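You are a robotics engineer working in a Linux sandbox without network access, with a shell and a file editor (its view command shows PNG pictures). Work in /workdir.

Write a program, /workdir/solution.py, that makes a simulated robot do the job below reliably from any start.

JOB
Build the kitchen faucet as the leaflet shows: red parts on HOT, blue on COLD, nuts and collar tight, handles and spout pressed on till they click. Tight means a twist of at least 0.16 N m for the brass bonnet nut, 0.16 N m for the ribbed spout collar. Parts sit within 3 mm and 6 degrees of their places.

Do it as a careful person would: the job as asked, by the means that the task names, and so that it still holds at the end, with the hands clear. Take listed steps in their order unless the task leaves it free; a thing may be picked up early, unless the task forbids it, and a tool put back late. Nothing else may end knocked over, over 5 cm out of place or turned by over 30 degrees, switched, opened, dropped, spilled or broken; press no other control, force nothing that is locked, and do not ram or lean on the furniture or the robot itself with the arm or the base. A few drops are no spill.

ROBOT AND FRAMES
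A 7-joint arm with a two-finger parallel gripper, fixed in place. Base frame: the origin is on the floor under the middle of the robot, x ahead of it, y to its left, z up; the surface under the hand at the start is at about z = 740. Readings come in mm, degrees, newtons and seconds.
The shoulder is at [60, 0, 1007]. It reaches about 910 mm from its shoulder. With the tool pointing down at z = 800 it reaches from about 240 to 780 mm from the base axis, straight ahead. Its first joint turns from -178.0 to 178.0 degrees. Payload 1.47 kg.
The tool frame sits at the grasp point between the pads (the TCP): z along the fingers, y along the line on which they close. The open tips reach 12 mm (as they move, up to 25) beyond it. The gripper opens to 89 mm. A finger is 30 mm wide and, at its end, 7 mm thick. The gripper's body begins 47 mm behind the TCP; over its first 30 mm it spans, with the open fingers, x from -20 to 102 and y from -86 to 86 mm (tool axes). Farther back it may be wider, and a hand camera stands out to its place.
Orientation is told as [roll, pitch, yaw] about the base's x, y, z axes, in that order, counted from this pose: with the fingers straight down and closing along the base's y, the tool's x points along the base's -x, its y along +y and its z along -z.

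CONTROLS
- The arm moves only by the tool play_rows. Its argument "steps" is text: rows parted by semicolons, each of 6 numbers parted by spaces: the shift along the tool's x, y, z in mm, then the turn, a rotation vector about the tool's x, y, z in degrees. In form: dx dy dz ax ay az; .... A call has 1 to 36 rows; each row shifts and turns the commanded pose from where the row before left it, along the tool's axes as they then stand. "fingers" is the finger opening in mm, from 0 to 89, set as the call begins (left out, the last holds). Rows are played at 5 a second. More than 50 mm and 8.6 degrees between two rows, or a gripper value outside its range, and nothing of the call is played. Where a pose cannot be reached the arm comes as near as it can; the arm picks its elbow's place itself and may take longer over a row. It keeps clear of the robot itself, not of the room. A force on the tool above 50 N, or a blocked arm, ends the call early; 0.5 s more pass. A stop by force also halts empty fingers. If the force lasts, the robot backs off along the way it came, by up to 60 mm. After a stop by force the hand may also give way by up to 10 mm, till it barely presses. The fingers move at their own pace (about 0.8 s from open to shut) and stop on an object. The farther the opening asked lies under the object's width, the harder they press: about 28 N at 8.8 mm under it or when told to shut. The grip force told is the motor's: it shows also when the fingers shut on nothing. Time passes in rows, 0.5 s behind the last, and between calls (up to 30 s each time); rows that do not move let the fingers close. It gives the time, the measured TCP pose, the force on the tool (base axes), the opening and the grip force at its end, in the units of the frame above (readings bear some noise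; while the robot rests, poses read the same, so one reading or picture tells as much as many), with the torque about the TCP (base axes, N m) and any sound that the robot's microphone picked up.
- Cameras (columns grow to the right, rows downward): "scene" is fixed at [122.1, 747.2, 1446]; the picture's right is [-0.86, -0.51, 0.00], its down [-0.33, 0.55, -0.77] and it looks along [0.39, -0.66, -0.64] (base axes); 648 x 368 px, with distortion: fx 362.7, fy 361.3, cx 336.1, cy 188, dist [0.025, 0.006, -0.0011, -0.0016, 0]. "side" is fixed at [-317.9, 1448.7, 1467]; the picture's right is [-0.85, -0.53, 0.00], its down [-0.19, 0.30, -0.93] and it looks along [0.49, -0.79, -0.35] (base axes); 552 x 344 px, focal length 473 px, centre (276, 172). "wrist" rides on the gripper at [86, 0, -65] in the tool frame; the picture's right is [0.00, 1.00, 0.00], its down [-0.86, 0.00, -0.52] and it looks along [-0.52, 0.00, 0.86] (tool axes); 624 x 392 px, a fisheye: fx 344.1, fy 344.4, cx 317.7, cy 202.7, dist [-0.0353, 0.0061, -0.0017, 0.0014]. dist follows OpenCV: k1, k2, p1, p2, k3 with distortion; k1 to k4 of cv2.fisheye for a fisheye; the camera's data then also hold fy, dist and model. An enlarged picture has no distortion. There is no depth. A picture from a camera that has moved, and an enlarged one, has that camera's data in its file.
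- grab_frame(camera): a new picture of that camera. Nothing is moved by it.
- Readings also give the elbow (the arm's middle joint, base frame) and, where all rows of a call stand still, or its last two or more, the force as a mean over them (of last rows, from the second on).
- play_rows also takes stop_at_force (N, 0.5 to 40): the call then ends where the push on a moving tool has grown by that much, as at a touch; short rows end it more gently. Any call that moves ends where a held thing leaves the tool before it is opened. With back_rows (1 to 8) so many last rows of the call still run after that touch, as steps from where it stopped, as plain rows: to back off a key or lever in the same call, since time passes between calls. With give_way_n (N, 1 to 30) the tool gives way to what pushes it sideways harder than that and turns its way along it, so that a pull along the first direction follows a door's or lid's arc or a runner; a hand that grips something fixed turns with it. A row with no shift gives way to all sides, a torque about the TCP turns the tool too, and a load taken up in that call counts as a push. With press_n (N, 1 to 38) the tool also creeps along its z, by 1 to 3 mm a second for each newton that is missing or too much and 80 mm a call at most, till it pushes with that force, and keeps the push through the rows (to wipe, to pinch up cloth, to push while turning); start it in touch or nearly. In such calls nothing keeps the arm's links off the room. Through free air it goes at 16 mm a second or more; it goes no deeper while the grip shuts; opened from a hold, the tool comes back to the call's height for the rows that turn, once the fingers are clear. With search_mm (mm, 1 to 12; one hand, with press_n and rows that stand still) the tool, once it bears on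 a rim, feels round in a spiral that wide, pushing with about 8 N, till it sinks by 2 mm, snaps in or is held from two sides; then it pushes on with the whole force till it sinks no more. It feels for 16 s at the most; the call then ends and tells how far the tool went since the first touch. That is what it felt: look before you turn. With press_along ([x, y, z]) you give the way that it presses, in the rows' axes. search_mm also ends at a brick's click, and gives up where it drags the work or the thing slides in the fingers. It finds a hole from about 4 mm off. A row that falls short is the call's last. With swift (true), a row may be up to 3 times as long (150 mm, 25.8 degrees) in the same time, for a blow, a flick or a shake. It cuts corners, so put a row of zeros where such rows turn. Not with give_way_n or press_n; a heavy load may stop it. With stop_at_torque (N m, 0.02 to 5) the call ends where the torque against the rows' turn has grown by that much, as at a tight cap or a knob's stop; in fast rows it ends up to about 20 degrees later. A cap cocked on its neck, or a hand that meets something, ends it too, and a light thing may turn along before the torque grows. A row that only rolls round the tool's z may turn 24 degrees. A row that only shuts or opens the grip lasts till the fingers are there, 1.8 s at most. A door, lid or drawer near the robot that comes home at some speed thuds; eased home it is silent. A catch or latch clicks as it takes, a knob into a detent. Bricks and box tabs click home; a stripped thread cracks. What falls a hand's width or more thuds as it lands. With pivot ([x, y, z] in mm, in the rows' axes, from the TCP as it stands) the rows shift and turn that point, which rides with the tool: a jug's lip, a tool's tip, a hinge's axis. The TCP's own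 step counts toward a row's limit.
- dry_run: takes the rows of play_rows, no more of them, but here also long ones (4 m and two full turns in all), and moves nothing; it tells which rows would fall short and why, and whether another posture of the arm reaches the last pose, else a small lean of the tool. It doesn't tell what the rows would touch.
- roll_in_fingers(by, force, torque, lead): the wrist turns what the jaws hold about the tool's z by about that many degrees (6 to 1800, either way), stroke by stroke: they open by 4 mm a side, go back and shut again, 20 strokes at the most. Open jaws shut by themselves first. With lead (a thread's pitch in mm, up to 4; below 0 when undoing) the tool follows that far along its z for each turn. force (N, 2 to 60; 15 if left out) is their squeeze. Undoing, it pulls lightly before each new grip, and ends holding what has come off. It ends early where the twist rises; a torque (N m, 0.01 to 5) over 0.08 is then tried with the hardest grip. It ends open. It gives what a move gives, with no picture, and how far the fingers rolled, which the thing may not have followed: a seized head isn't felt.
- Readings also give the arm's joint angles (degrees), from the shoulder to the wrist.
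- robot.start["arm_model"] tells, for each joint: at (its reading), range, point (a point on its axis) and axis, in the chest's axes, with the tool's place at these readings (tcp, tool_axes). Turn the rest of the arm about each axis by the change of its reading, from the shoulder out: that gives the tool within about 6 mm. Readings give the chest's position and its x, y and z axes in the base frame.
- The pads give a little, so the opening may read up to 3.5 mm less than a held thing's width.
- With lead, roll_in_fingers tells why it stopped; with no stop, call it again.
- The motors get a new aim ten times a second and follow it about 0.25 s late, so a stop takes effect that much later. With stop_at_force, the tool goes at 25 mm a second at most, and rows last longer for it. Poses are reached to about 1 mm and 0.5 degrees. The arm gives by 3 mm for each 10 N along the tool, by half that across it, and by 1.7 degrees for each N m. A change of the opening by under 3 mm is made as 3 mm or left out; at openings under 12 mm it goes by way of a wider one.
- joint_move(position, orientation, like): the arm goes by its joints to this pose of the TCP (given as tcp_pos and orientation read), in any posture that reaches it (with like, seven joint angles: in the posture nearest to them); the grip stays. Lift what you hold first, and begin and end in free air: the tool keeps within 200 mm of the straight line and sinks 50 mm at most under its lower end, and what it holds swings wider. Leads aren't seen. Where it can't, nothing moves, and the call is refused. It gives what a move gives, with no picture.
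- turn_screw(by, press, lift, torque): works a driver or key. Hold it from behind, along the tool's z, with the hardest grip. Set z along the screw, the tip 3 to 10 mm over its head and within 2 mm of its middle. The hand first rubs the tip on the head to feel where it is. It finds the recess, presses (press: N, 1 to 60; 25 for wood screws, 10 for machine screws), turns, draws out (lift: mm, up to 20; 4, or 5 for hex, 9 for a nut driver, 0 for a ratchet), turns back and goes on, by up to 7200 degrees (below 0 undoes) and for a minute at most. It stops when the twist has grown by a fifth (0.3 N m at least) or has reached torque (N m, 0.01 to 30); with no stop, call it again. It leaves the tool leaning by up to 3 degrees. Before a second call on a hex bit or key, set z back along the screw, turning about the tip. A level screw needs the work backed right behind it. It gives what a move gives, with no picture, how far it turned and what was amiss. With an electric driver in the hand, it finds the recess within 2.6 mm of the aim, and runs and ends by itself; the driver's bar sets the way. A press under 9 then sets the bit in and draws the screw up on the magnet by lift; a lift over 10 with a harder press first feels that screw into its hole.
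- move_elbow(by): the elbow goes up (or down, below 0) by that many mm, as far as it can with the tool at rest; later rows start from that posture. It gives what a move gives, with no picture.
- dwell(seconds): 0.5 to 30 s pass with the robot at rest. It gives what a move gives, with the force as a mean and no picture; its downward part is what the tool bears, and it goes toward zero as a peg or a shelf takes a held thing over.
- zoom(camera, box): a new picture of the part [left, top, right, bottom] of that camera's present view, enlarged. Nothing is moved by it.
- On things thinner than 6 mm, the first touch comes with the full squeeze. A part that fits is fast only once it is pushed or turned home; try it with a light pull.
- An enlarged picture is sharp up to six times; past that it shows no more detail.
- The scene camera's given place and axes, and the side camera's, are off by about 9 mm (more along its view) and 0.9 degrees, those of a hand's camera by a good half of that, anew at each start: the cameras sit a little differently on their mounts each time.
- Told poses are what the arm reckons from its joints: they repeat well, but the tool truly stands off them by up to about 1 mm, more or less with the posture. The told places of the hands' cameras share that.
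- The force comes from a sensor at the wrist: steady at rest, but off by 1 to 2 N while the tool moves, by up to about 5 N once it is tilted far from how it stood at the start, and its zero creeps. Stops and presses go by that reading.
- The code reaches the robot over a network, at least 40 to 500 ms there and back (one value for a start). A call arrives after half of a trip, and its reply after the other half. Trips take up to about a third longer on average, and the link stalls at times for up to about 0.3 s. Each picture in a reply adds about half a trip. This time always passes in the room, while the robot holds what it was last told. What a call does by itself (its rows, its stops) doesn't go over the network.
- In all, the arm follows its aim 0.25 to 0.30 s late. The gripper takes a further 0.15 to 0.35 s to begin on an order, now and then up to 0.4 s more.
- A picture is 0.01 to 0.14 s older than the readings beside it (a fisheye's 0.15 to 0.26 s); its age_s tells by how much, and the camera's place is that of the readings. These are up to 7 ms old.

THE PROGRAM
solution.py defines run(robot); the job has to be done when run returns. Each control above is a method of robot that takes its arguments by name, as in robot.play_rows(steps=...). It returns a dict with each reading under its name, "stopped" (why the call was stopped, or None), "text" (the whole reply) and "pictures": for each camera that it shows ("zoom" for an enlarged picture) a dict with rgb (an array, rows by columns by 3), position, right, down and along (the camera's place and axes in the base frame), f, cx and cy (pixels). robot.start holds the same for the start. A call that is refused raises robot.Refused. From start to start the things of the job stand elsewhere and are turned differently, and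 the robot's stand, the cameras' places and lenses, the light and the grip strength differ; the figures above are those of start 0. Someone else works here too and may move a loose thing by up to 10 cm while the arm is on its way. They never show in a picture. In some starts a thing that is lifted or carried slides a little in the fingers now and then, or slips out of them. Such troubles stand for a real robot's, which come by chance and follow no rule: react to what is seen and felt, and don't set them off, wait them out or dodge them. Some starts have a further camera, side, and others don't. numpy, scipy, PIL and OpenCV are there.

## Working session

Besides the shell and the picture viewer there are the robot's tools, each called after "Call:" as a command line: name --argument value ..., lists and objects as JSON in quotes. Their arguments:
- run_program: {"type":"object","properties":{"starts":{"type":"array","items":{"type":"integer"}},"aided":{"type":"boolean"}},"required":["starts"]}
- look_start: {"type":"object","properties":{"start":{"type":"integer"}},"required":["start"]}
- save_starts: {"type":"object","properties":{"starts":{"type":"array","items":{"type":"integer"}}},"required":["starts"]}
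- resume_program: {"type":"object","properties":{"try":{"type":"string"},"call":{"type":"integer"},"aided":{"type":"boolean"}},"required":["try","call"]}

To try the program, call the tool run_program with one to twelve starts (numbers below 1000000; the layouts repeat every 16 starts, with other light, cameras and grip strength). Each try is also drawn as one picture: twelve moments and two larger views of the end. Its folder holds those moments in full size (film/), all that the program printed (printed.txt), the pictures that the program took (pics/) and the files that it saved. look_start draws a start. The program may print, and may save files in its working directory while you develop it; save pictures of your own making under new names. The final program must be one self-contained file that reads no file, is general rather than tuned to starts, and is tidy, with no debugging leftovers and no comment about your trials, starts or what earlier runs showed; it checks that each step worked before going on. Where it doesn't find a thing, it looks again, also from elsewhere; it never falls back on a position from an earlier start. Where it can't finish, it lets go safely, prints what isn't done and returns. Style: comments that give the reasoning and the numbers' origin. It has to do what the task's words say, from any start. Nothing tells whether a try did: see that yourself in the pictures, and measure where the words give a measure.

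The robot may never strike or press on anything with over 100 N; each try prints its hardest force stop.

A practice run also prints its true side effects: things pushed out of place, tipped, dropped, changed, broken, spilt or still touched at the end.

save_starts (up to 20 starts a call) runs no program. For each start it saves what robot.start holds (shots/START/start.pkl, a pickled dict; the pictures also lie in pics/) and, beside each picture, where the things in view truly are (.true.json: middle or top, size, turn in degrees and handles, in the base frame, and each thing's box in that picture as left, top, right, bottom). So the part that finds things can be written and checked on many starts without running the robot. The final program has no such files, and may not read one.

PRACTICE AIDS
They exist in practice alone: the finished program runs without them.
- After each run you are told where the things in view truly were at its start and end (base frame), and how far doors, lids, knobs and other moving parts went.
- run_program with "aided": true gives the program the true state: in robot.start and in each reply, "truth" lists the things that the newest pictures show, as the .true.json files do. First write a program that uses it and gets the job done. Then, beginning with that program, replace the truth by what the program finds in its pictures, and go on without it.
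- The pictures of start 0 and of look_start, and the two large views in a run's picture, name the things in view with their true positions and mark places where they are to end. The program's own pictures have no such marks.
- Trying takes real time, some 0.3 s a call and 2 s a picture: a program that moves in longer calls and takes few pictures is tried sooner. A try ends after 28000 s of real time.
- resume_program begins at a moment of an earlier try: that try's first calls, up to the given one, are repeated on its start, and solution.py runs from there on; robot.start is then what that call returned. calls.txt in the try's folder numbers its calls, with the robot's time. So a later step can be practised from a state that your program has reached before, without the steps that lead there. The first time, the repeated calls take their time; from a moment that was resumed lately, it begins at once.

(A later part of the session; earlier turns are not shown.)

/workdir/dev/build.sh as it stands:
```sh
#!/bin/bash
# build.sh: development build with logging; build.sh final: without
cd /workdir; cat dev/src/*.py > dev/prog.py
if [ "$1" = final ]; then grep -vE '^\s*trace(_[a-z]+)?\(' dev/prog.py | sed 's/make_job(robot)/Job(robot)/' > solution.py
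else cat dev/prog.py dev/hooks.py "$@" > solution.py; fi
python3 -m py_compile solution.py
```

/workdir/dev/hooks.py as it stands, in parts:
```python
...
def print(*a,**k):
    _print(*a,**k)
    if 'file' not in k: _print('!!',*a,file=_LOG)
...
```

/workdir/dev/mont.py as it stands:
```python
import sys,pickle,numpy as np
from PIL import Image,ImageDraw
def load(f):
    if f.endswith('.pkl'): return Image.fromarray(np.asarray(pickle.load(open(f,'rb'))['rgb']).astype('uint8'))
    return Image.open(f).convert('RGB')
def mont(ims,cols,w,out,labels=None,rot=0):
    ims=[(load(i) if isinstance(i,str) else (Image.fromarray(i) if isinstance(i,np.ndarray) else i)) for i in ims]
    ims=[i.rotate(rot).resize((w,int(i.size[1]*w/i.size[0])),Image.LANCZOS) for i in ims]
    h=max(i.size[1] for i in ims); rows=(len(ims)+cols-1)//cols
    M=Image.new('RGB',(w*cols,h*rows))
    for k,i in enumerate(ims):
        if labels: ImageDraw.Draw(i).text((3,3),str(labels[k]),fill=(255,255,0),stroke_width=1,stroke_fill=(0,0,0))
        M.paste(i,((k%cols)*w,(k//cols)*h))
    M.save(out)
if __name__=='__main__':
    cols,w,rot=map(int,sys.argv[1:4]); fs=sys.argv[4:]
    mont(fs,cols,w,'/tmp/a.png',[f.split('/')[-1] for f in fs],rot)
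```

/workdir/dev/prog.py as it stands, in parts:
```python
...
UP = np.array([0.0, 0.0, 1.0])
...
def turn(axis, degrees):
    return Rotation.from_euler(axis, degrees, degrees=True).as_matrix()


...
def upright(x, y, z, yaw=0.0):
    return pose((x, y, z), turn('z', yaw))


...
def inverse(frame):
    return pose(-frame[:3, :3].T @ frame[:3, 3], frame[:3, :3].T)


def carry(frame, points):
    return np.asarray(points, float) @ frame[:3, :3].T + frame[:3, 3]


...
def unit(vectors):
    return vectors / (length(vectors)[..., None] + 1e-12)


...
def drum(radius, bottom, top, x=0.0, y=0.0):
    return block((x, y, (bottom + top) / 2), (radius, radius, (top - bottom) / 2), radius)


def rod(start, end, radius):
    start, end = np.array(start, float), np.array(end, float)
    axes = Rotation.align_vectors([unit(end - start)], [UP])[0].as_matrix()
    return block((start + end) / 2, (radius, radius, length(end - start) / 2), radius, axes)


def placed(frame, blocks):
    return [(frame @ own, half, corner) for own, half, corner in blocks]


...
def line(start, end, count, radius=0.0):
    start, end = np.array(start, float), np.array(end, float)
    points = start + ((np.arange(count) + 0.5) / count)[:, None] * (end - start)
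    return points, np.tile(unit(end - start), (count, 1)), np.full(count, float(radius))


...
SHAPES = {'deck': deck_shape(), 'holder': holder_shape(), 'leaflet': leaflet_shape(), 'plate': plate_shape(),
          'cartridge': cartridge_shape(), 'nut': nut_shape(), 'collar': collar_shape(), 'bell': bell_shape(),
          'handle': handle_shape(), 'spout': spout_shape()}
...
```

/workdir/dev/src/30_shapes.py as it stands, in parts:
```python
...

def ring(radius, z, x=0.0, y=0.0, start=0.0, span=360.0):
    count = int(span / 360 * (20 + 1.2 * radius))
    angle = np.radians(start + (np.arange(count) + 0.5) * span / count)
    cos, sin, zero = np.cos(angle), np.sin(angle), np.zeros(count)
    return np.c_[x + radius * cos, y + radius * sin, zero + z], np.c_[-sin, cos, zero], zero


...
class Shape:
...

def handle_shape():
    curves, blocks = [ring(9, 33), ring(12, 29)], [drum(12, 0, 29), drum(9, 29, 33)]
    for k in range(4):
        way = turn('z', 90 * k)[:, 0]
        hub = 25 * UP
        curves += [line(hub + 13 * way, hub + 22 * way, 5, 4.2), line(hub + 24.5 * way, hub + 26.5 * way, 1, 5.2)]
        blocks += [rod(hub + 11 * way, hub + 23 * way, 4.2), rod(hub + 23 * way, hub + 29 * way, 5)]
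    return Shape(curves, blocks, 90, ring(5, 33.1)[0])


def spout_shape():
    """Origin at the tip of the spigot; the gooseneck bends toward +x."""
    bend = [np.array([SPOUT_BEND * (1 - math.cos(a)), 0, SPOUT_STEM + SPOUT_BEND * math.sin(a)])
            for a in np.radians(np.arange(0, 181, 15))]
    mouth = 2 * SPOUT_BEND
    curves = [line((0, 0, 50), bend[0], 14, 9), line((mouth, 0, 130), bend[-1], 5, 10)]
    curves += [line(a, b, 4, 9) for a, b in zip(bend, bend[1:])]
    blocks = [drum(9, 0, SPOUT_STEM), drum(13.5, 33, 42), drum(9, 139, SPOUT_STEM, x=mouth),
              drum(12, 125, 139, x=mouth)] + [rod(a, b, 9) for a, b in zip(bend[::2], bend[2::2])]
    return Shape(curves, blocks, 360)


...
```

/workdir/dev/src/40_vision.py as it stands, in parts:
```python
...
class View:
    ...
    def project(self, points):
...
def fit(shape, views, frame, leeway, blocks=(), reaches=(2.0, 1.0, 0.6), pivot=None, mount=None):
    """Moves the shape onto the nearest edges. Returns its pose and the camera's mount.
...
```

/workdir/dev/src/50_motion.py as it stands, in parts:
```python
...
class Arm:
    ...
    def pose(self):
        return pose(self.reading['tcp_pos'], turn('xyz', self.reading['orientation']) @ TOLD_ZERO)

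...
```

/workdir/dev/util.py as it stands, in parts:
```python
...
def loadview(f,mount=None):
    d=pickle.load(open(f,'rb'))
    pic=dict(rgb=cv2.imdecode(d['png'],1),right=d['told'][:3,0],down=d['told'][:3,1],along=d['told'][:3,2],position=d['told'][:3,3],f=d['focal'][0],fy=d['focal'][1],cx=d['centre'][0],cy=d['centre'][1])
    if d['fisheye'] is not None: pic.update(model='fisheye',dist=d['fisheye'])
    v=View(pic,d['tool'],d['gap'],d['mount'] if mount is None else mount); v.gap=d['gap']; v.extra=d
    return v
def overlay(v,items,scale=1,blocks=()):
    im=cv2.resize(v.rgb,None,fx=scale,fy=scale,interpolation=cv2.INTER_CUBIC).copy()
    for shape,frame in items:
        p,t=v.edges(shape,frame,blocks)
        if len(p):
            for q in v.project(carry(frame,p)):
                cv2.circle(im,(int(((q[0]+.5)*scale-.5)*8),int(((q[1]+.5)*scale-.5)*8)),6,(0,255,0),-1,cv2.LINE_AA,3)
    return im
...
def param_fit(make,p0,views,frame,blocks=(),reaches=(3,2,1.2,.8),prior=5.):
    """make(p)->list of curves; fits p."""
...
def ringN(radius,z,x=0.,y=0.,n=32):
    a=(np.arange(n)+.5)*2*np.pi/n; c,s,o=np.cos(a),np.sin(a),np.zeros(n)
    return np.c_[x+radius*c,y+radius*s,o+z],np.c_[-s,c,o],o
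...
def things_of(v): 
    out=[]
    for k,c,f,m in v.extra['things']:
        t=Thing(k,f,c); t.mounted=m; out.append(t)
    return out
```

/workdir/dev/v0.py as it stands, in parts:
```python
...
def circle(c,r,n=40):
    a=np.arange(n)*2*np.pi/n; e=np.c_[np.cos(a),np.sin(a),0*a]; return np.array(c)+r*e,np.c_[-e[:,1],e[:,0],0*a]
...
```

View /workdir/runs/026_start4/film.png

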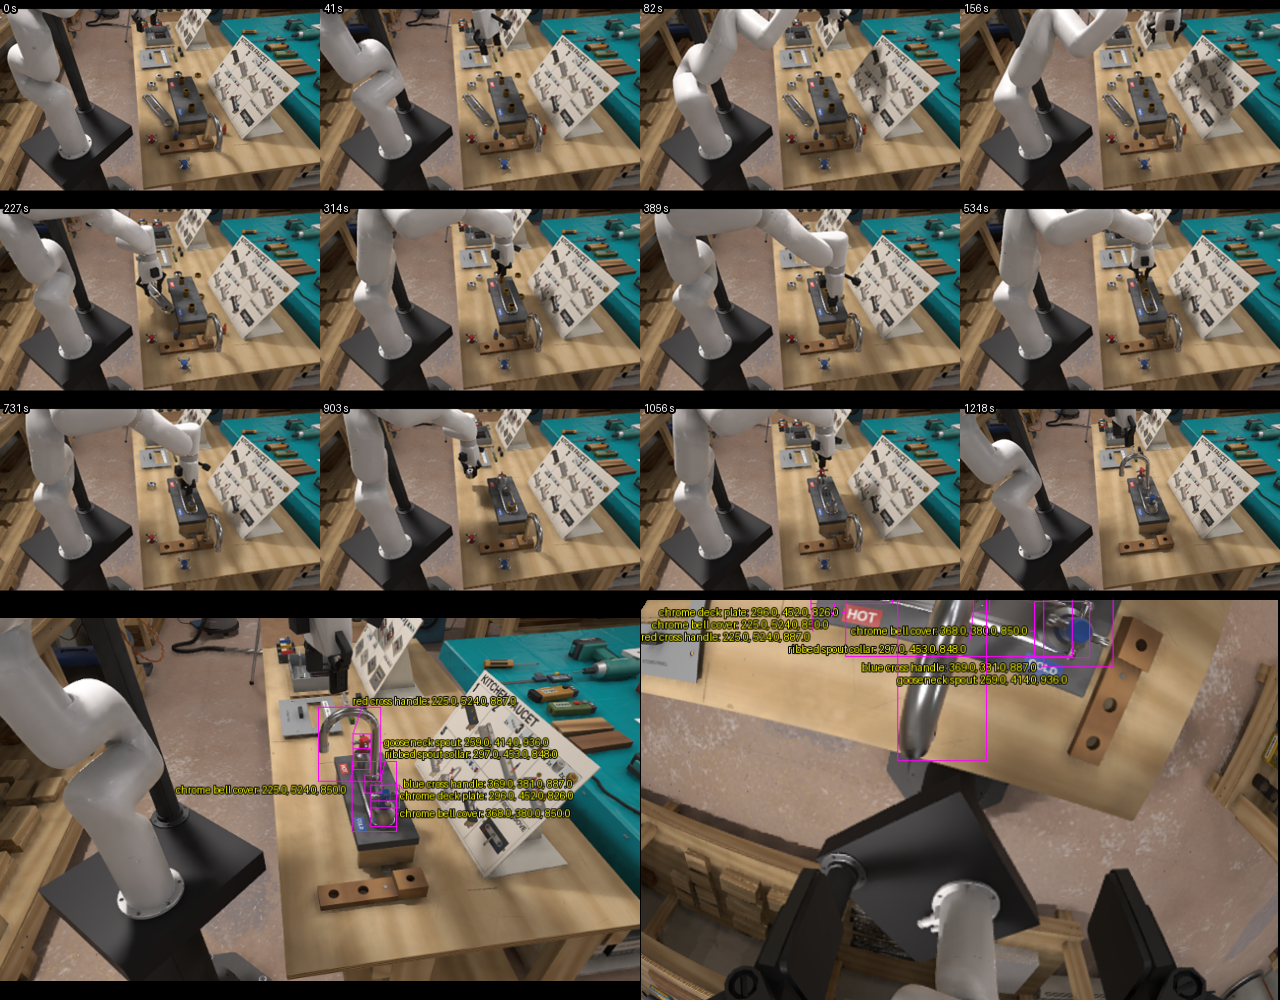

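```bash
cd /workdir && awk '/CK step8/{f=1} f' runs/026_start4/log.txt | cut -c1-150 | grep -v 'in hand' | tr -s ' ' | paste -sd'|' | sed 's/| p / /g' | tr '|' '\n' | cut -c1-1500
```

```text
CK step8 call 643 t 938.3 real 1767
grip red handle 1.0 (0, 43, 57, 0)
grip red handle 1.0 (0, 43, 57, 0)
close red handle 71 2.75 [-2.22 -0.02 0. ] 0.7
grip red handle 0.9 (0, 43, 57, 0)
close red handle 73 2.65 [-0.05 0.06 0. ] 0.8 [ 0.3 0.1 72.3] [-0.6 -0.2 0.6] 0.1 [ 0.5 0.2 72.3] [-1.5 -0.6 3.4] 0.0 [ 0.3 0.1 72.2] [-1.1 -0.1 7.1] 0.3
foot red handle 0 72.2 [-0.4 0.9 72.4] [ 0.4 1.1 -2.1] 0.1 [-0.1 1.7 72.2] [-0.8 -0.3 0.8] 0.2 [ 0.2 1.8 72.2] [-2.4 -1. 5.4] 0.2 [ 0.2 1.6 72.2] [0.1 1.8 5.5] 0.6 [ 0.1 1.6 72.1] [-0.4 1.5 7.2] 0.6
foot red handle 1 72.2 [-0.2 -1.3 72.4] [ 0.6 -1.6 -1.3] 0.2 [ 0.5 -1.2 72.6] [-0.6 -0.4 0.9] 0.1 [ 0.5 -1.2 72.6] [-1.8 -1.8 5.6] 0.2 [ 0.5 -1.2 72.6] [-0.6 -1.8 6.4] 0.4 [ 0.4 -1.2 72.5] [ 0.6 -1.8 7.4] 0.6
foot red handle 2 72.6 [-1.2 -0.1 71.7] [-0.2 -0.1 0.8] 0.0 [-1. -0. 71.7] [-1.1 -0.5 3.7] 0.1 [-1.2 -0.1 71.7] [-0.2 0.1 5.7] 0.4 [-1.2 -0.1 71.7] [-0.7 -0.3 7.3] 0.4
foot red handle 3 71.7 [ 1.2 0.1 71.2] [0.4 0.4 0.3] 0.0 [ 1.5 0.8 70. ] [1.1 1.3 2.3] 0.2 [ 1.2 -0.3 66.7] [ 0.1 0.6 -0.4] 0.0 [ 1.5 0.8 64.7] [ 0.1 -0.1 -0.2] 0.0 [ 1.4 -0.1 61.2] [ 0.1 0.4 -0.2] 0.0 [ 1.3 0.8 58.8] [ 0.5 0.1 -0.3] 0.0 [ 0.9 0.1 56.8] [ 0.1 0.4 -0.1] 0.0 [ 1.8 1. 54.3] [0.4 2.2 0.1] 0.1 [ 1.7 1.1 53.8] [-0.1 2.5 3.4] 0.1 [ 1.6 1.1 53.6] [0.3 2. 6.3] 0.2 [ 1.7 1.2 53.6] [-0.1 1.7 7.7] 0.3
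foot red handle 4 53.7 [ 1.6 1.2 53.8] [-0.4 -0.8 0.2] 0.0 [ 1.7 1.2 53.7] [-0.6 -0.1 2.4] 0.1 [ 1.5 1.1 53.6] [0. 0.4 6.3] 0.4 [ 1.7 1. 53.5] [-1.5 0.8 9.5] 0.3 [ 1.9 1. 53. ] [-1.8 0.1 13.3] 0.4 [ 1.6 0.8 52.9] [ 0.6 1.8 12.9] 0.7 [ 1.5 0.9 52.8] [ 0.1 1.5 14.3] 0.8
pushed red handle 52.9
inspect red handle 79 2.15 [ 1.15 1.45 54.44] 89.6 1.2 [ 0.6 -0.4 51.7] [-0.3 0. 0.9] 0.3 [ 0.5 -0.2 51.7] [ 0.4 -0.4 4.4] 0.3 [ 0.5 -0.1 51.6] [-0.6 -0.9 7.5] 0.3 [ 0.2 -0.1 51.6] [ 0.5 -0.2 9.7] 0.5 [-0.2 -0.1 51.1] [-1.1 -1.1 14.4] 0.5 [-0.2 -0. 51.1] [-2.2 -1.9 17.6] 0.5 [-0.4 -0.1 51. ] [-2.3 -2. 21.4] 0.8
 ## play_rows 1068.7 [224.7, 524.5, 928.2] [0.0, 0.8, -105.1] F [-0.4, -1.6, 22.4] M [-0.34, 0.14, 0.0] gap 0.0 ['heard: snap'] [-0.2 -0.2 50.3] [-2.2 -1.2 22.7] 0.8 [-0.3 -0.2 50.3] [-3.8 -2. 27.4] 0.9 [-0.4 -0.2 50.4] [-2.7 -1. 29.4] 1.1 [-0.5 -0.3 50.4] [-1.5 -0.2 33.2] 1.4 [-0.6 -0.3 50.4] [-1.1 -0.7 36.1] 1.6 [-0.7 -0.4 50.4] [-2.3 -0.6 40.4] 1.7 [-0.7 -0.4 50.4] [-1.2 -0.8 41.6] 1.9
pressed red handle 50.4 0
inspect red handle 80 2.2 [ 6.05 1.68 57.06] 91.0 4.5
CK step9 call 787 t 1080.8 real 2059
grip blue handle 4.2 (0, 43, 57, 0)
grip blue handle 4.2 (0, 43, 57, 0)
close blue handle 81 3.27 [-2.2 0.56 0. ] 0.1
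grip blue handle 4.2 (0, 43, 57, 0)
close blue handle 82 3.2 [-0.08 -0.03 0. ] 0.1 [ 0.5 0. 68.3] [0.2 0.2 0.2] 0.2 [ 0.1 0.2 67.8] [1.3 1.7 3.2] 0.4 [ 0.1 0.2 63.5] [2. 2. 0.] 0.3 [ 0.3 0.2 61.3] [1.2 0.5 0. ] 0.1 [ 0.3 0.1 59. ] [1.1 0.5 0.3] 0.1 [ 0.1 0.2 56.4] [0.6 0.3 0.1] 0.1 [ 1.1 0.9 54.1] [2.5 1.3 0. ] 0.2 [ 0.9 0.9 53.7] [1.8 1.7 3.6] 0.3 [ 1. 0.8 53.6] [1.1 2.9 6.1] 0.3 [ 1.1 0.9 53.5] [0. 1.7 8.2] 0.2
foot blue handle 0 53.5 [ 1.1 0.9 53.7] [-2.2 -1.3 1.1] 0.1 [ 0.6 0.8 53.8] [1.7 1. 1.5] 0.5 [ 0.8 0.9 53.6] [0.4 1.7 6.2] 0.5 [ 0.8 0.9 53.3] [-1.5 1.8 9.7] 0.5 [ 0.7 0.7 52.7] [ 1.5 2.5 11.3] 0.8 [ 0.6 0.6 52.4] [ 0.1 2.3 14.8] 0.9
pushed blue handle 52.5
inspect blue handle 85 2.62 [ 1.47 1.17 53.55] 179.9 1.6 [ 0. -0.2 51.5] [-0.4 0. 0.7] 0.3 [ 0. -0.2 51.4] [-2.3 -0.1 5.2] 0.4 [ 0.1 -0.1 51.4] [-0.9 0.9 7.2] 0.2 [ 0. -0.2 51.3] [-0.8 0.4 10.3] 0.4 [ 0.1 -0.1 51.2] [-3. 0.1 15.3] 0.4 [-0.1 -0.1 51.1] [-3.1 -0.3 18.2] 0.7
 ## play_rows 1149.0 [368.4, 381.5, 928.2] [0.0, 0.8, -135.0] F [-1.2, 0.4, 19.6] M [-0.18, 0.19, -0.03] gap 0.0 ['heard: snap'] [ 0. 0.2 50.3] [-1.2 0.9 19.9] 0.8 [-0.1 0.2 50.4] [-0.6 0.6 22.7] 1.0 [-0.2 0.2 50.4] [-0.9 1.6 26.9] 1.2 [-0.2 0.2 50.4] [-2.3 1.3 30.3] 1.2 [-0.3 0.2 50.4] [-2.5 1.1 34.5] 1.4 [-0.4 0.2 50.4] [-0.8 0.6 38.6] 1.8 [-0.4 0.2 50.4] [-1.2 0.6 39.8] 1.8 [-0.5 0.2 50.4] [ 0.1 0.4 40.6] 2.0 [-0.5 0.2 50.4] [-0.5 0.4 42.4] 2.0
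pressed blue handle 50.4 0
inspect blue handle 86 2.59 [ 3.24 -0.14 53.02] -179.2 2.7
CK step10 call 855 t 1163.0 real 2226
grip spout 3.9 (0, 18, 42, 0)
grip spout 3.9 (0, 18, 42, 0)
close spout 87 2.45 [-0.5 -0.72 0.33] 1.9 [-0.5 -0.7 11.1] [-0.1 0.1 0.4] 0.0 [-0.1 0.3 11. ] [-0.8 -0.6 5.2] 0.3 [ 0. -0.1 10.9] [-1.1 -0.2 7.1] 0.2
foot spout 0 10.9 [-0.5 0.1 11.2] [-0.1 0.1 -1.7] 0.2 [ 0.5 0.2 10.9] [-0.7 0.3 2.6] 0.3 [-0. -0.1 10.9] [-0.6 0.6 5.4] 0.1 [ 0.2 0.5 10.8] [-0.8 -0.1 10. ] 0.1 [ 0.7 0.6 10.5] [-0.8 0.3 12.9] 0.2 [ 0.5 0.1 10.4] [-1. 0.3 16.1] 0.4
 ## play_rows 1205.2 [297.5, 453.2, 1003.5] [-0.3, -0.6, -135.0] F [3.9, 6.4, 17.3] M [-0.1, -0.02, -0.04] gap 18.9 ['heard: snap'] [2.3 0.3 9.7] [ 6.9 2.1 17.1] 1.1 [2.3 0.3 9.7] [ 5.6 0.8 21.6] 1.2 [2.3 0.3 9.7] [ 5.3 0.6 23.2] 1.3 [2.2 0.3 9.7] [ 6.9 0.8 24.1] 1.5
pushed spout 9.8
inspect spout 90 2.66 [ 3.72 0.72 13.26] -180.0 0.4
CK step11 call 898 t 1215.9 real 2346
!! the faucet is built
```

```bash
cd /workdir && grep -v '^      p' runs/026_start2/log.txt | grep -v '^stroke' | grep -v '^grip' | cut -c1-180; echo; awk '/CK step8/{f=1} f' runs/026_start1/log.txt | grep -v '^      p' | head -50 | cut -c1-200
```

```text
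close calibration 9 [0.13 0.01 0.77] [ 0.23 -0.06 -0.28 -0.06 -0.13 -0.02] [ 1.7   4.06 -3.06 -0.35 -0.48 -0.12] [0.85]
CK survey call 80 t 151.7 real 263
close plate 25 1.78 [-0.31  0.58  0.  ] 0.1
  in hand plate 26 1.51 [0.71 0.65] [-0.31 -0.05  0.63] [-0.   -0.21 -0.  ]
  in hand plate 27 1.27 [0.54 0.49] [-0.06 -0.21  0.28] [-0.   -0.25 -0.  ]
foot plate 0 -1.0
inspect plate 28 1.56 [ 0.75  0.2  -0.01] 89.8 2.1
CK step1 call 107 t 194.5 real 341
close red cartridge 30 3.36 [-0.32 -1.39  0.  ] 0.0
!! red cartridge: the red cartridge did not come up
Traceback (most recent call last):
  File "solution.py", line 1723, in fit_part
    self.mount(part)
    ~~~~~~~~~~^^^^^^
  File "solution.py", line 1744, in mount
    self.take(part, seats)
    ~~~~~~~~~^^^^^^^^^^^^^
  File "solution.py", line 1487, in take
    raise Trouble(f'the {thing} did not come up')
<run_path>.Trouble: the red cartridge did not come up

  ## at failure 211.7 [500.0, 350.4, 828.6] [0.0, 0.1, -179.8] F [0.6, 0.4, -0.3] M [-0.06, 0.07, 0.0] gap 15.8 
  in hand red cartridge 31 3.01 [0.56 0.7 ] [-0.62 -0.07  1.9 ] [0.   8.34 0.  ]
  in hand red cartridge 32 3.05 [0.79 0.72] [ 0.09  0.17 -0.32] [ 0.   -0.24  0.  ]
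foot red cartridge 0 29.5
pushed red cartridge 4.0
inspect red cartridge 33 2.09 [-0.83 -0.16  6.71] 60.0 1.0
CK step2 call 177 t 270.9 real 499
close blue cartridge 34 2.95 [-0.5  -0.08  0.  ] 0.0
  in hand blue cartridge 35 2.5 [0.64 0.56] [-0.06  0.08  0.65] [ 0.   -0.01 -0.  ]
  in hand blue cartridge 36 1.98 [0.53 0.52] [-0.04  0.06  0.06] [ 0.   -0.02  0.  ]
foot blue cartridge 0 29.2
pushed blue cartridge 2.9
inspect blue cartridge 37 2.92 [-0.24  0.32  7.47] 0.0 1.2
CK step3 call 222 t 324.8 real 603
close nut 39 2.0 [-0.64 -0.48  0.  ] 0.1
  in hand nut 40 1.5 [0.89 0.81] [-1.25 -0.04  1.44] [-0.   -0.91  0.  ]
  in hand nut 41 1.42 [0.86 0.78] [-0.05  0.04  0.23] [ 0.  -0.1 -0. ]
foot nut 0 38.8
  in hand nut 42 1.28 [0.8  0.72] [-0.01  0.01 -0.01] [ 0.    0.06 -0.  ]
foot nut 1 38.8
foot nut 2 27.8
inspect nut 43 1.54 [-0.1  -0.15 29.15] 30.1 0.2
screwed nut 1163 [-0.25 -0.39  0.  ]
inspect nut 44 1.44 [ 0.11 -0.11 23.61] 12.0 0.1
CK step4 call 343 t 493.7 real 936
close nut 45 1.25 [-0.47 -0.44  0.  ] 0.1
  in hand nut 46 1.84 [1.   0.91] [ 0.58 -0.    1.22] [-0.   -0.68  0.  ]
  in hand nut 47 1.62 [0.91 0.83] [-0.13 -0.04  0.1 ] [-0.   -0.07  0.  ]
foot nut 0 28.4
inspect nut 48 1.79 [-0.13  0.2  28.88] 60.5 0.3
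screwed nut 1195 [-0.43 -0.62  0.  ]
inspect nut 49 1.85 [ 0.35  0.12 23.87] 68.9 0.3
CK step5 call 445 t 644.7 real 1245
close collar 51 1.52 [-0.02 -0.36  0.  ] 0.0
  in hand collar 52 1.35 [0.84 0.76] [-0.85  0.05  1.02] [-0.   -0.47 -0.  ]
  in hand collar 53 1.14 [0.77 0.7 ] [-0.25 -0.05 -0.04] [-0.   -0.16  0.  ]
foot collar 0 16.1
inspect collar 54 1.76 [-0.54  0.03 16.21] -30.0 0.3
screwed collar 1078 [-0.24 -0.34  0.  ]
inspect collar 55 0.96 [ 0.01 -0.42 11.64] -30.0 0.1
CK step6 call 540 t 785.9 real 1492
close bell 56 1.83 [-0.1  -0.52  0.  ] 0.0
  in hand bell 57 1.62 [0.84 0.77] [-0.48  0.1   0.52] [-0.    0.32  0.  ]
  in hand bell 58 1.38 [0.81 0.73] [ 0.04 -0.01  0.05] [-0.    0.05  0.  ]
foot bell 0 11.1
inspect bell 59 1.51 [-0.03  0.4  11.22] -0.0 0.2
CK step7 call 568 t 831.5 real 1579
close bell 60 1.52 [-0.1  -0.46  0.  ] 0.0
  in hand bell 61 1.47 [0.78 0.71] [-0.29  0.02  0.66] [ 0.   -0.26 -0.  ]
  in hand bell 62 1.33 [0.76 0.69] [0.05 0.07 0.02] [0.   0.04 0.  ]
foot bell 0 11.1
inspect bell 63 1.54 [ 0.67 -0.17 11.34] -60.0 0.2
CK step8 call 600 t 877.9 real 1682
close red handle 64 3.11 [-1.32 -0.62  0.  ] 1.2
  in hand red handle 65 2.31 [0.44 0.42] [ 1.54  0.12 -0.52] [-0.    1.33 -0.  ]
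  in hand red handle 66 2.24 [0.5  0.46] [ 1.06  0.08 -0.23] [ 0.   -2.05 -0.  ]
foot red handle 0 53.0
pushed red handle 52.3
inspect red handle 67 2.56 [ 0.75  0.95 53.33] -180.0 0.5
  ## play_rows 947.9 [260.1, 488.8, 928.3] [0.3, 1.0, -105.2] F [-0.2, -1.4, 19.8] M [-0.15, 0.08, 0.0] gap 0.0 ['heard: snap']
pressed red handle 50.3 0
inspect red handle 68 2.33 [ 5.41  1.63 56.27] -178.8 4.2
CK step9 call 670 t 961.9 real 1826
close blue handle 69 3.05 [ 0.45 -1.71  0.  ] 0.1
  in hand blue handle 70 2.37 [0.42 0.39] [ 3.12  0.02 -1.74] [ 0.    1.08 -0.  ]
  in hand blue handle 71 2.33 [0.49 0.44] [0.21 0.05 0.12] [-0.   -2.57 -0.  ]
foot blue handle 0 54.1
pushed blue handle 53.1
inspect blue handle 72 2.72 [ 2.46  1.25 53.75] 90.1 3.6
  ## play_rows 1049.0 [403.2, 345.6, 928.5] [0.2, 0.7, -135.1] F [-0.9, -0.2, 20.6] M [-0.04, 0.18, 0.0] gap 0.0 ['heard: snap']
pressed blue handle 50.4 0
inspect blue handle 73 2.55 [ 3.62 -0.37 53.09] 90.8 2.8
CK step10 call 760 t 1061.6 real 2010
close spout 74 2.57 [-5.38 -2.37  4.54] 0.8
close spout 75 2.37 [-0.26  0.05  0.17] 0.2
  in hand spout 76 2.41 [0.68 0.73] [1.19 0.01 7.08] [-0.   -0.76  0.  ]
  in hand spout 77 2.33 [0.66 0.57] [-2.15 -0.01 -4.03] [-0.   2.1 -0. ]
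  in hand spout 78 2.26 [0.68 0.6 ] [-0.45  0.09 -0.38] [0.   0.21 0.  ]
foot spout 0 8.1
  ## play_rows 1104.7 [333.0, 417.4, 1006.0] [-0.1, -0.7, -134.9] F [1.9, 0.8, 19.5] M [0.0, 0.12, 0.0] gap 18.8 ['heard: snap']
pushed spout 4.8
inspect spout 79 2.64 [ 1.57  0.51 12.04] -179.6 1.2
CK step11 call 804 t 1116.5 real 2124
!! the faucet is built

CK step8 call 635 t 936.4 real 1812
grip red handle 1.5 (0, 43, 57, 0)
grip red handle 1.5 (0, 43, 57, 0)
close red handle 65 2.94 [-2.44 -0.14  0.  ] 1.2
grip red handle 1.5 (0, 43, 57, 0)
close red handle 67 3.1 [ 0.52 -0.46  0.  ] 1.1
  in hand red handle 68 2.05 [0.5  0.38] [ 2.03 -0.03 -1.34] [ 0.   1.4 -0. ]
  in hand red handle 69 2.27 [0.5  0.46] [0.21 0.04 0.1 ] [ 0.  -3.1  0. ]
foot red handle 0 53.7
  ## play_rows 987.3 [479.3, 209.7, 909.9] [0.1, 2.4, -135.1] F [5.7, 5.5, 13.1] M [-0.15, 0.26, 0.0] gap 44.7 ['heard: snap']
pushed red handle 51.9
inspect red handle 70 2.48 [ 1.3   2.18 53.05] 89.5 1.7
pressed red handle 50.8 0
inspect red handle 71 2.19 [ 6.21  1.87 57.17] 91.0 3.9
CK step9 call 702 t 1019.2 real 1964
grip blue handle 23.1 (-10, 43, 57, 10)
grip blue handle 23.1 (-10, 43, 57, 10)
close blue handle 72 3.1 [-1.98 -0.92  0.  ] 1.0
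grip blue handle 15.6 (-10, 43, 57, 10)
close blue handle 73 2.89 [0.05 0.04 0.  ] 2.1
!! blue handle: the blue handle was not gripped
Traceback (most recent call last):
  File "solution.py", line 1723, in fit_part
    self.mount(part)
    ~~~~~~~~~~^^^^^^
  File "solution.py", line 1744, in mount
    self.take(part, seats)
    ~~~~~~~~~^^^^^^^^^^^^^
  File "solution.py", line 1481, in take
    raise Trouble(f'the {thing} was not gripped')
<run_path>.Trouble: the blue handle was not gripped

  ## at failure 1043.2 [441.1, -200.5, 862.0] [0.1, -10.1, 42.8] F [1.6, 0.4, -0.6] M [-0.05, 0.19, 0.02] gap 56.8 
grip blue handle 15.5 (-10, 43, 57, 10)
grip blue handle 15.5 (-10, 43, 57, 10)
close blue handle 74 2.88 [ 0.19 -0.21  0.  ] 0.9
!! blue handle: the blue handle was not gripped
Traceback (most recent call last):
  File "solution.py", line 1723, in fit_part
    self.mount(part)
    ~~~~~~~~~~^^^^^^
  File "solution.py", line 1744, in mount
    self.take(part, seats)
    ~~~~~~~~~^^^^^^^^^^^^^
  File "solution.py", line 1481, in take
    raise Trouble(f'the {thing} was not gripped')
<run_path>.Trouble: the blue handle was not gripped

  ## at failure 1057.0 [441.0, -200.6, 862.4] [-0.2, -10.1, 41.7] F [1.5, 0.2, -0.5] M [-0.02, 0.19, 0.02] gap 56.8 
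grip blue handle 19.6 (-10, 43, 57, 10)
```

```bash
cd /workdir && cat > /tmp/h1.py <<'E'
import sys; sys.path.insert(0,'/workdir/dev')
from util import *
ims=[];lab=[]
for run,ns in (('026_start4',(73,74,75,79,80,86)),('026_start1',(71,73,74))):
    for n in ns:
        v=loadview(f'runs/{run}/view{n:03d}.pkl'); T=things_of(v); D=T[0].frame
        items=[]
        if v.extra['load']: items=[(SHAPES['handle'],v.tool@v.extra['load'][2])]
        else:
            for t in T:
                if t.kind=='handle' and t.frame is not None: items.append((t.shape,t.frame))
        ims.append(overlay(v,items)); lab.append(f'{run[-1]} {n}')
mont(ims,3,430,'/tmp/a.png',lab)
print(ims[0].shape)
E
python3 /tmp/h1.py
```

```text
(624, 624, 3)
```

View /tmp/a.png

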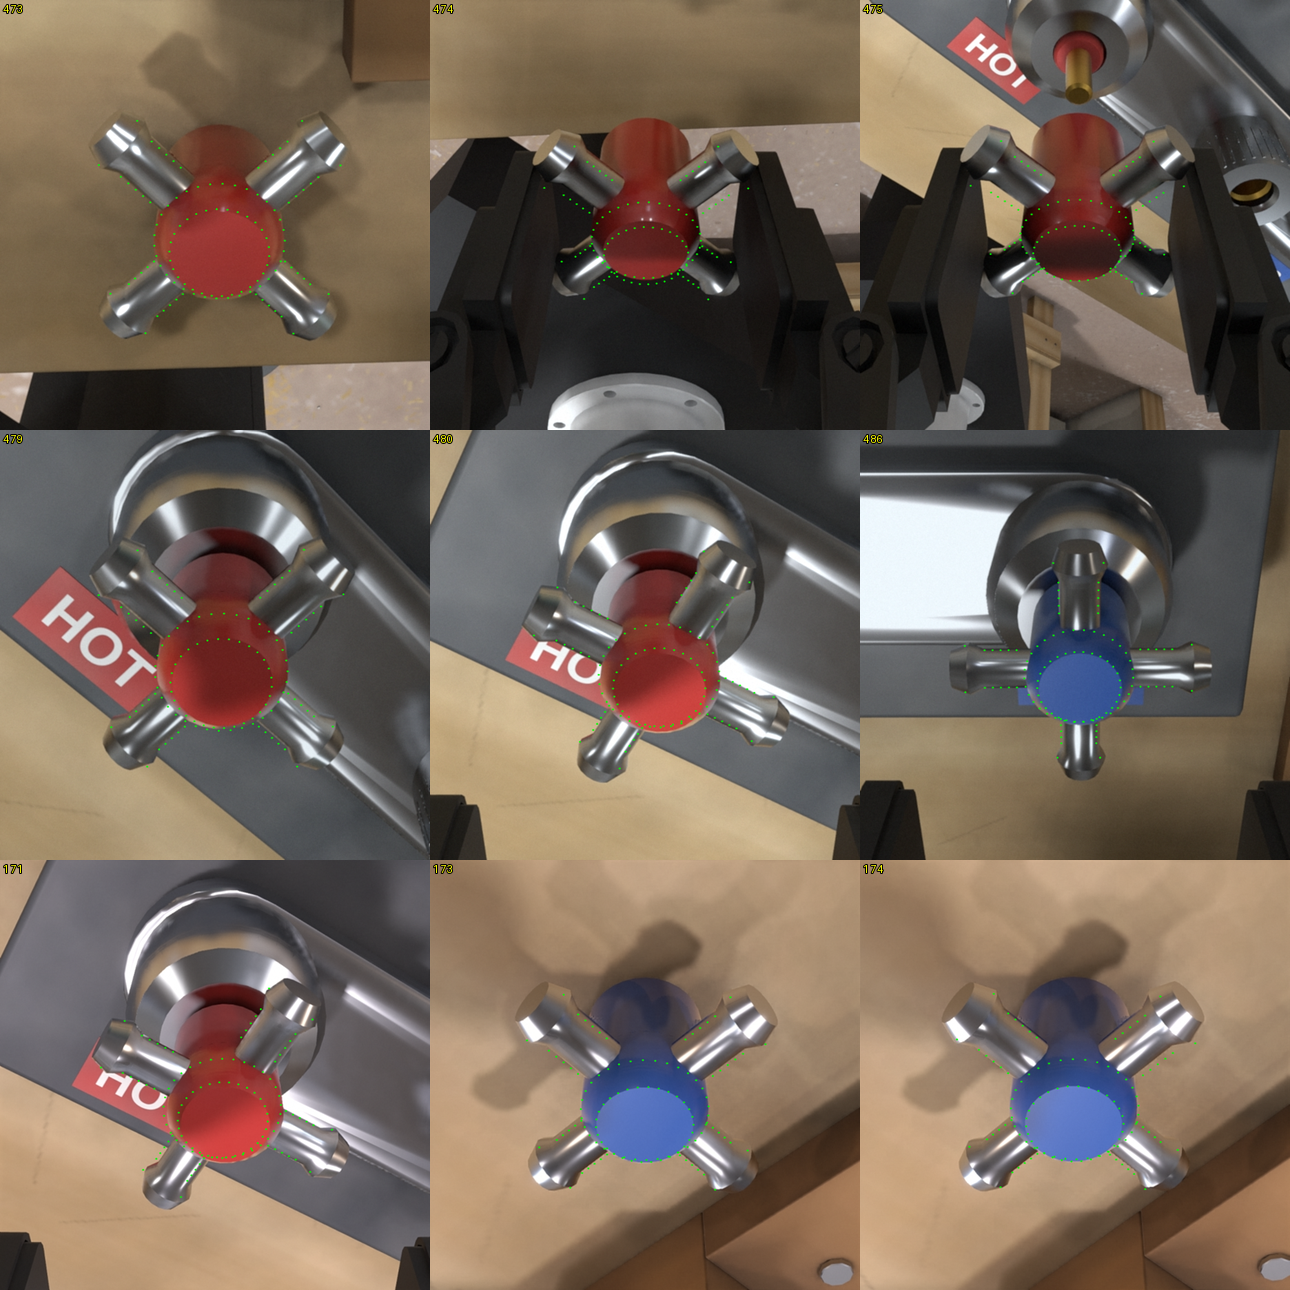

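```bash
cd /workdir && cat > /tmp/h2.py <<'E'
import sys; sys.path.insert(0,'/workdir/dev')
from util import *
def ringX(r,d,z,k,n=14):
    a=(np.arange(n)+.5)*2*np.pi/n; c,s,o=np.cos(a),np.sin(a),np.zeros(n); R=turn('z',90*k)
    return np.c_[o+d,r*c,z+r*s]@R.T,np.c_[o,-s,c]@R.T,o
def make(p):
    rt,zt,rh,za,ra,rk,k0,k1,re,de,z0=p
    cs=[ringN(rt,zt),line((0,0,2),(0,0,16),8,rh),ringN(rh,z0)]
    for k in range(4):
        w=turn('z',90*k)[:,0]; h=za*UP
        cs+=[line(h+13*w,h+21*w,5,ra),ringX(rk,k1,za,k),ringX(re,de,za,k)]
    return cs
V=[];F=[];B=[]
for run,n,y in (('026_start4',80,1),('026_start4',86,-1),('026_start2',68,1),('026_start2',73,-1),('026_start1',71,1)):
    v=loadview(f'runs/{run}/view{n:03d}.pkl'); T=things_of(v); D=T[0].frame
    f=D@upright(0,y*101.6,50.4); V.append(v);F.append(f)
p=np.array([9,33,12,24,4,5.3,24,27,4,30,0.])
def draw(p,s=1):
    ims=[]
    for v,f in zip(V,F):
        e=carry(inverse(f),v.eye)
        P,T,R=(np.concatenate(c) for c in zip(*make(p))); a=unit(np.cross(T,P-e))*R[:,None]; P=np.vstack([P+a,(P-a)[R>0]])
        im=v.rgb.copy()
        for q in v.project(carry(f,P)): cv2.circle(im,(int(q[0]*8),int(q[1]*8)),7,(0,255,0),-1,cv2.LINE_AA,3)
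        ims.append(im[100:,50:574])
    mont(ims[:4],2,640,'/tmp/a.png')
if __name__=='__main__': draw(p)
E
python3 /tmp/h2.py
```

```text
(no output)
```

View /tmp/a.png

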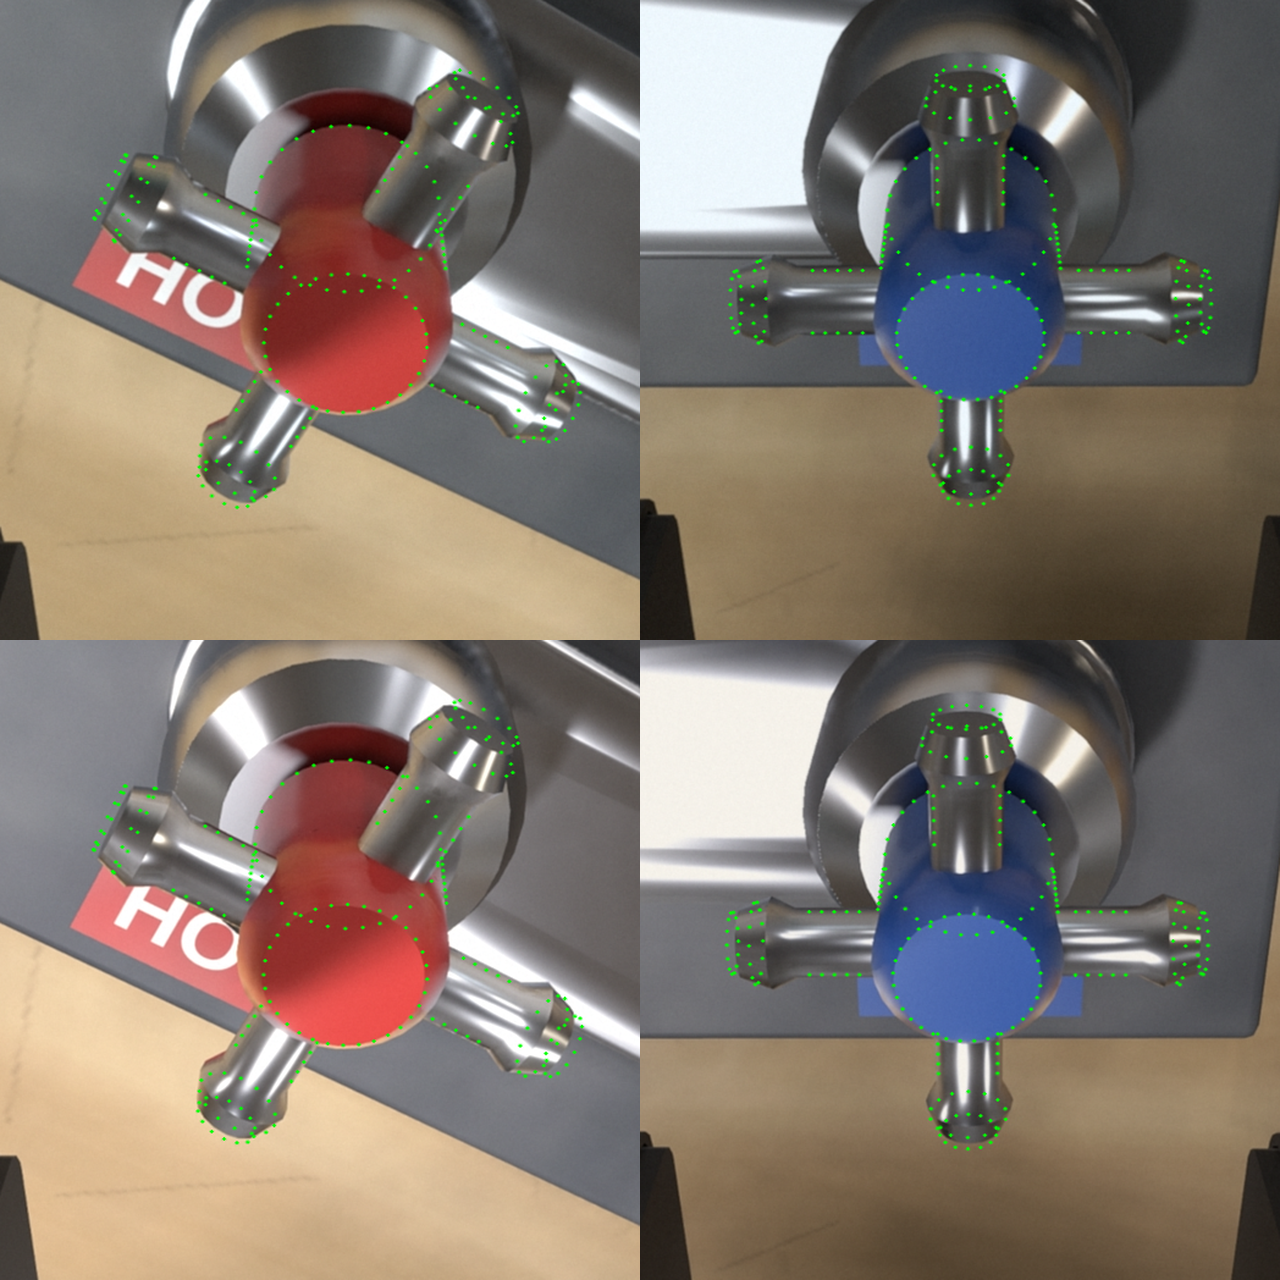

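```bash
cd /workdir && cat > /tmp/h3.py <<'E'
exec(open('/tmp/h2.py').read().split("if __name__")[0])
import types
def blocks_for(f):
    b=[drum(11.6,0,28),drum(8.6,28,32.6)]
    for k in range(4):
        w=turn('z',90*k)[:,0]; h=24*UP
        b+=[rod(h+11*w,h+28.6*w,3.7),rod(h+24*w,h+26*w,4.8)]
    return placed(f,b)
def make(p):
    rt,zt,rh,za,ra,rk,k1,re,de,z0,rb,zb=p
    cs=[ringN(rt,zt),line((0,0,2),(0,0,16),8,rh),ringN(rh,z0),line((0,0,zb-1),(0,0,zb+1),2,rb)]
    for k in range(4):
        w=turn('z',90*k)[:,0]; h=za*UP
        cs+=[line(h+13*w,h+21*w,5,ra),ringX(rk,k1,za,k),ringX(re,de,za,k)]
    return cs
p=param_fit(make,[9,33,12,24,4.2,5.4,25,3.8,29,0,12.3,26],V,F,[blocks_for(f) for f in F],reaches=(.9,.6,.4,.3))
print(p); draw(p)
E
python3 /tmp/h3.py
```

```text
[ 9.02 33.1  12.17 23.58  4.38  5.93 25.03  4.45 29.05  0.55 12.28 26.  ]
```

View /tmp/a.png

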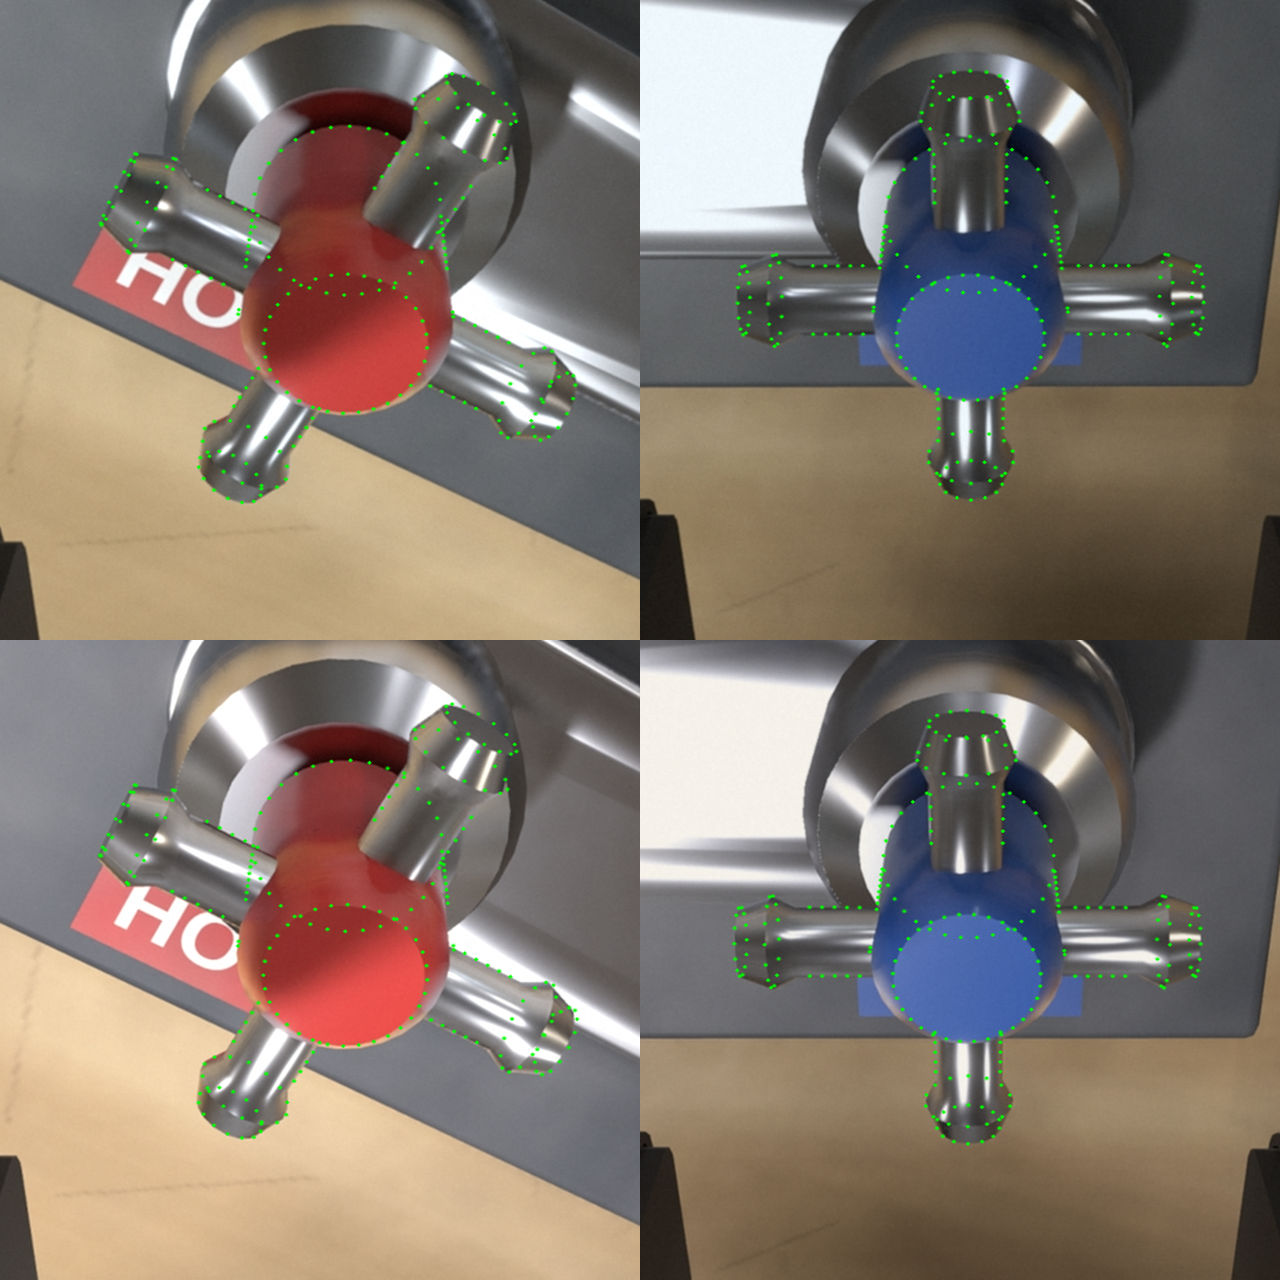

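```bash
cd /workdir && python3 - <<'E'
def sub(f,a,b,n=1):
    s=open(f).read(); assert s.count(a)>=1,(f,a); open(f,'w').write(s.replace(a,b))
s=open('dev/src/30_shapes.py').read()
i=s.index('def handle_shape'); j=s.index('def spout_shape')
s=s[:i]+'''def handle_shape():
    curves = [ring(9, 32.6), ring(12.1, 0), line((0, 0, 2), (0, 0, 16), 6, 12.1)]
    blocks = [drum(12, 0, 27), drum(9, 27, 32.6)]
    for k in range(4):
        way, hub = turn('z', 90 * k)[:, 0], 23 * UP
        onto_arm = pose(hub, turn('z', 90 * k) @ turn('y', 90))
        curves.append(line(hub + 13 * way, hub + 21 * way, 5, 4.4))
        for points, tangents, radii in (ring(5.9, 25, share=0.5), ring(4.4, 29, share=0.5)):        # the knob
            curves.append((carry(onto_arm, points), tangents @ onto_arm[:3, :3].T, radii))
        blocks += [rod(hub + 11 * way, hub + 29 * way, 4.4), rod(hub + 24 * way, hub + 26 * way, 5.8)]
    return Shape(curves, blocks, 90, ring(5, 32.7)[0])


'''+s[j:]
s=s.replace('''def ring(radius, z, x=0.0, y=0.0, start=0.0, span=360.0):
    count = int(span / 360 * (20 + 1.2 * radius))''','''def ring(radius, z, x=0.0, y=0.0, start=0.0, span=360.0, share=1.0):
    """share: thins the points out, so that the ring counts for less in a fit."""
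    count = int(share * span / 360 * (20 + 1.2 * radius))''')
open('dev/src/30_shapes.py','w').write(s)
E
dev/build.sh
cat > /tmp/s1.py <<'E'
import sys; sys.path.insert(0,'/workdir/dev')
from util import *
ims=[];lab=[]
for run,ns in (('026_start4',(87,88,89,90)),('026_start2',(75,78,79))):
    for n in ns:
        v=loadview(f'runs/{run}/view{n:03d}.pkl'); T=things_of(v); D=T[0].frame
        if v.extra['load']: items=[(SHAPES['spout'],v.tool@v.extra['load'][2])]
        else: items=[(t.shape,t.frame if not t.mounted else D@upright(0,0,9,180)) for t in T if t.kind=='spout']
        ims.append(overlay(v,items)); lab.append(f'{run[-1]} {n}')
print([i.shape for i in ims])
mont(ims[:6],3,430,'/tmp/a.png',lab)
E
python3 /tmp/s1.py; tail -12 runs/026_start7/log.txt | cut -c1-200; head -12 runs/026_start7/log.txt | cut -c1-200
```

```text
[(624, 624, 3), (624, 624, 3), (624, 624, 3), (624, 624, 3), (624, 624, 3), (624, 624, 3), (624, 624, 3)]
    arm.travel(shifted(thing.frame @ grip.hold, grip.reach * grip.way), grip.opening)
    ~~~~~~~~~~^^^^^^^^^^^^^^^^^^^^^^^^^^^^^^^^^^^^^^^^^^^^^^^^^^^^^^^^^^^^^^^^^^^^^^^
  File "solution.py", line 970, in travel
    stops = self.route(goal, max(self.gap, gap or 0))
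  File "solution.py", line 896, in route
    raise Unreachable('no free way')
<run_path>.Unreachable: no free way

  ## at failure 176.0 [370.0, 3.7, 873.7] [-0.1, 30.1, 165.3] F [-0.3, -0.1, 0.2] M [-0.01, -0.03, -0.01] gap 0.0 
!! stopped: no free way
!! could not stand clear: no free way
!! not done: plate, red cartridge, blue cartridge, nut, nut, collar, bell, bell, red handle, blue handle, spout
close calibration 9 [ 0.31  0.13 -0.2 ] [-0.19 -0.7   0.54 -0.12  0.01  0.15] [  4.07  -2.69 -11.    -0.51   0.44  -0.2 ] [0.81]
CK survey call 79 t 145.3 real 247
grip plate inf None
grip plate inf None
grip plate inf None
grip plate inf None
grip plate inf None
grip plate inf None
grip plate inf None
grip plate inf None
grip plate inf None
grip plate inf None
```

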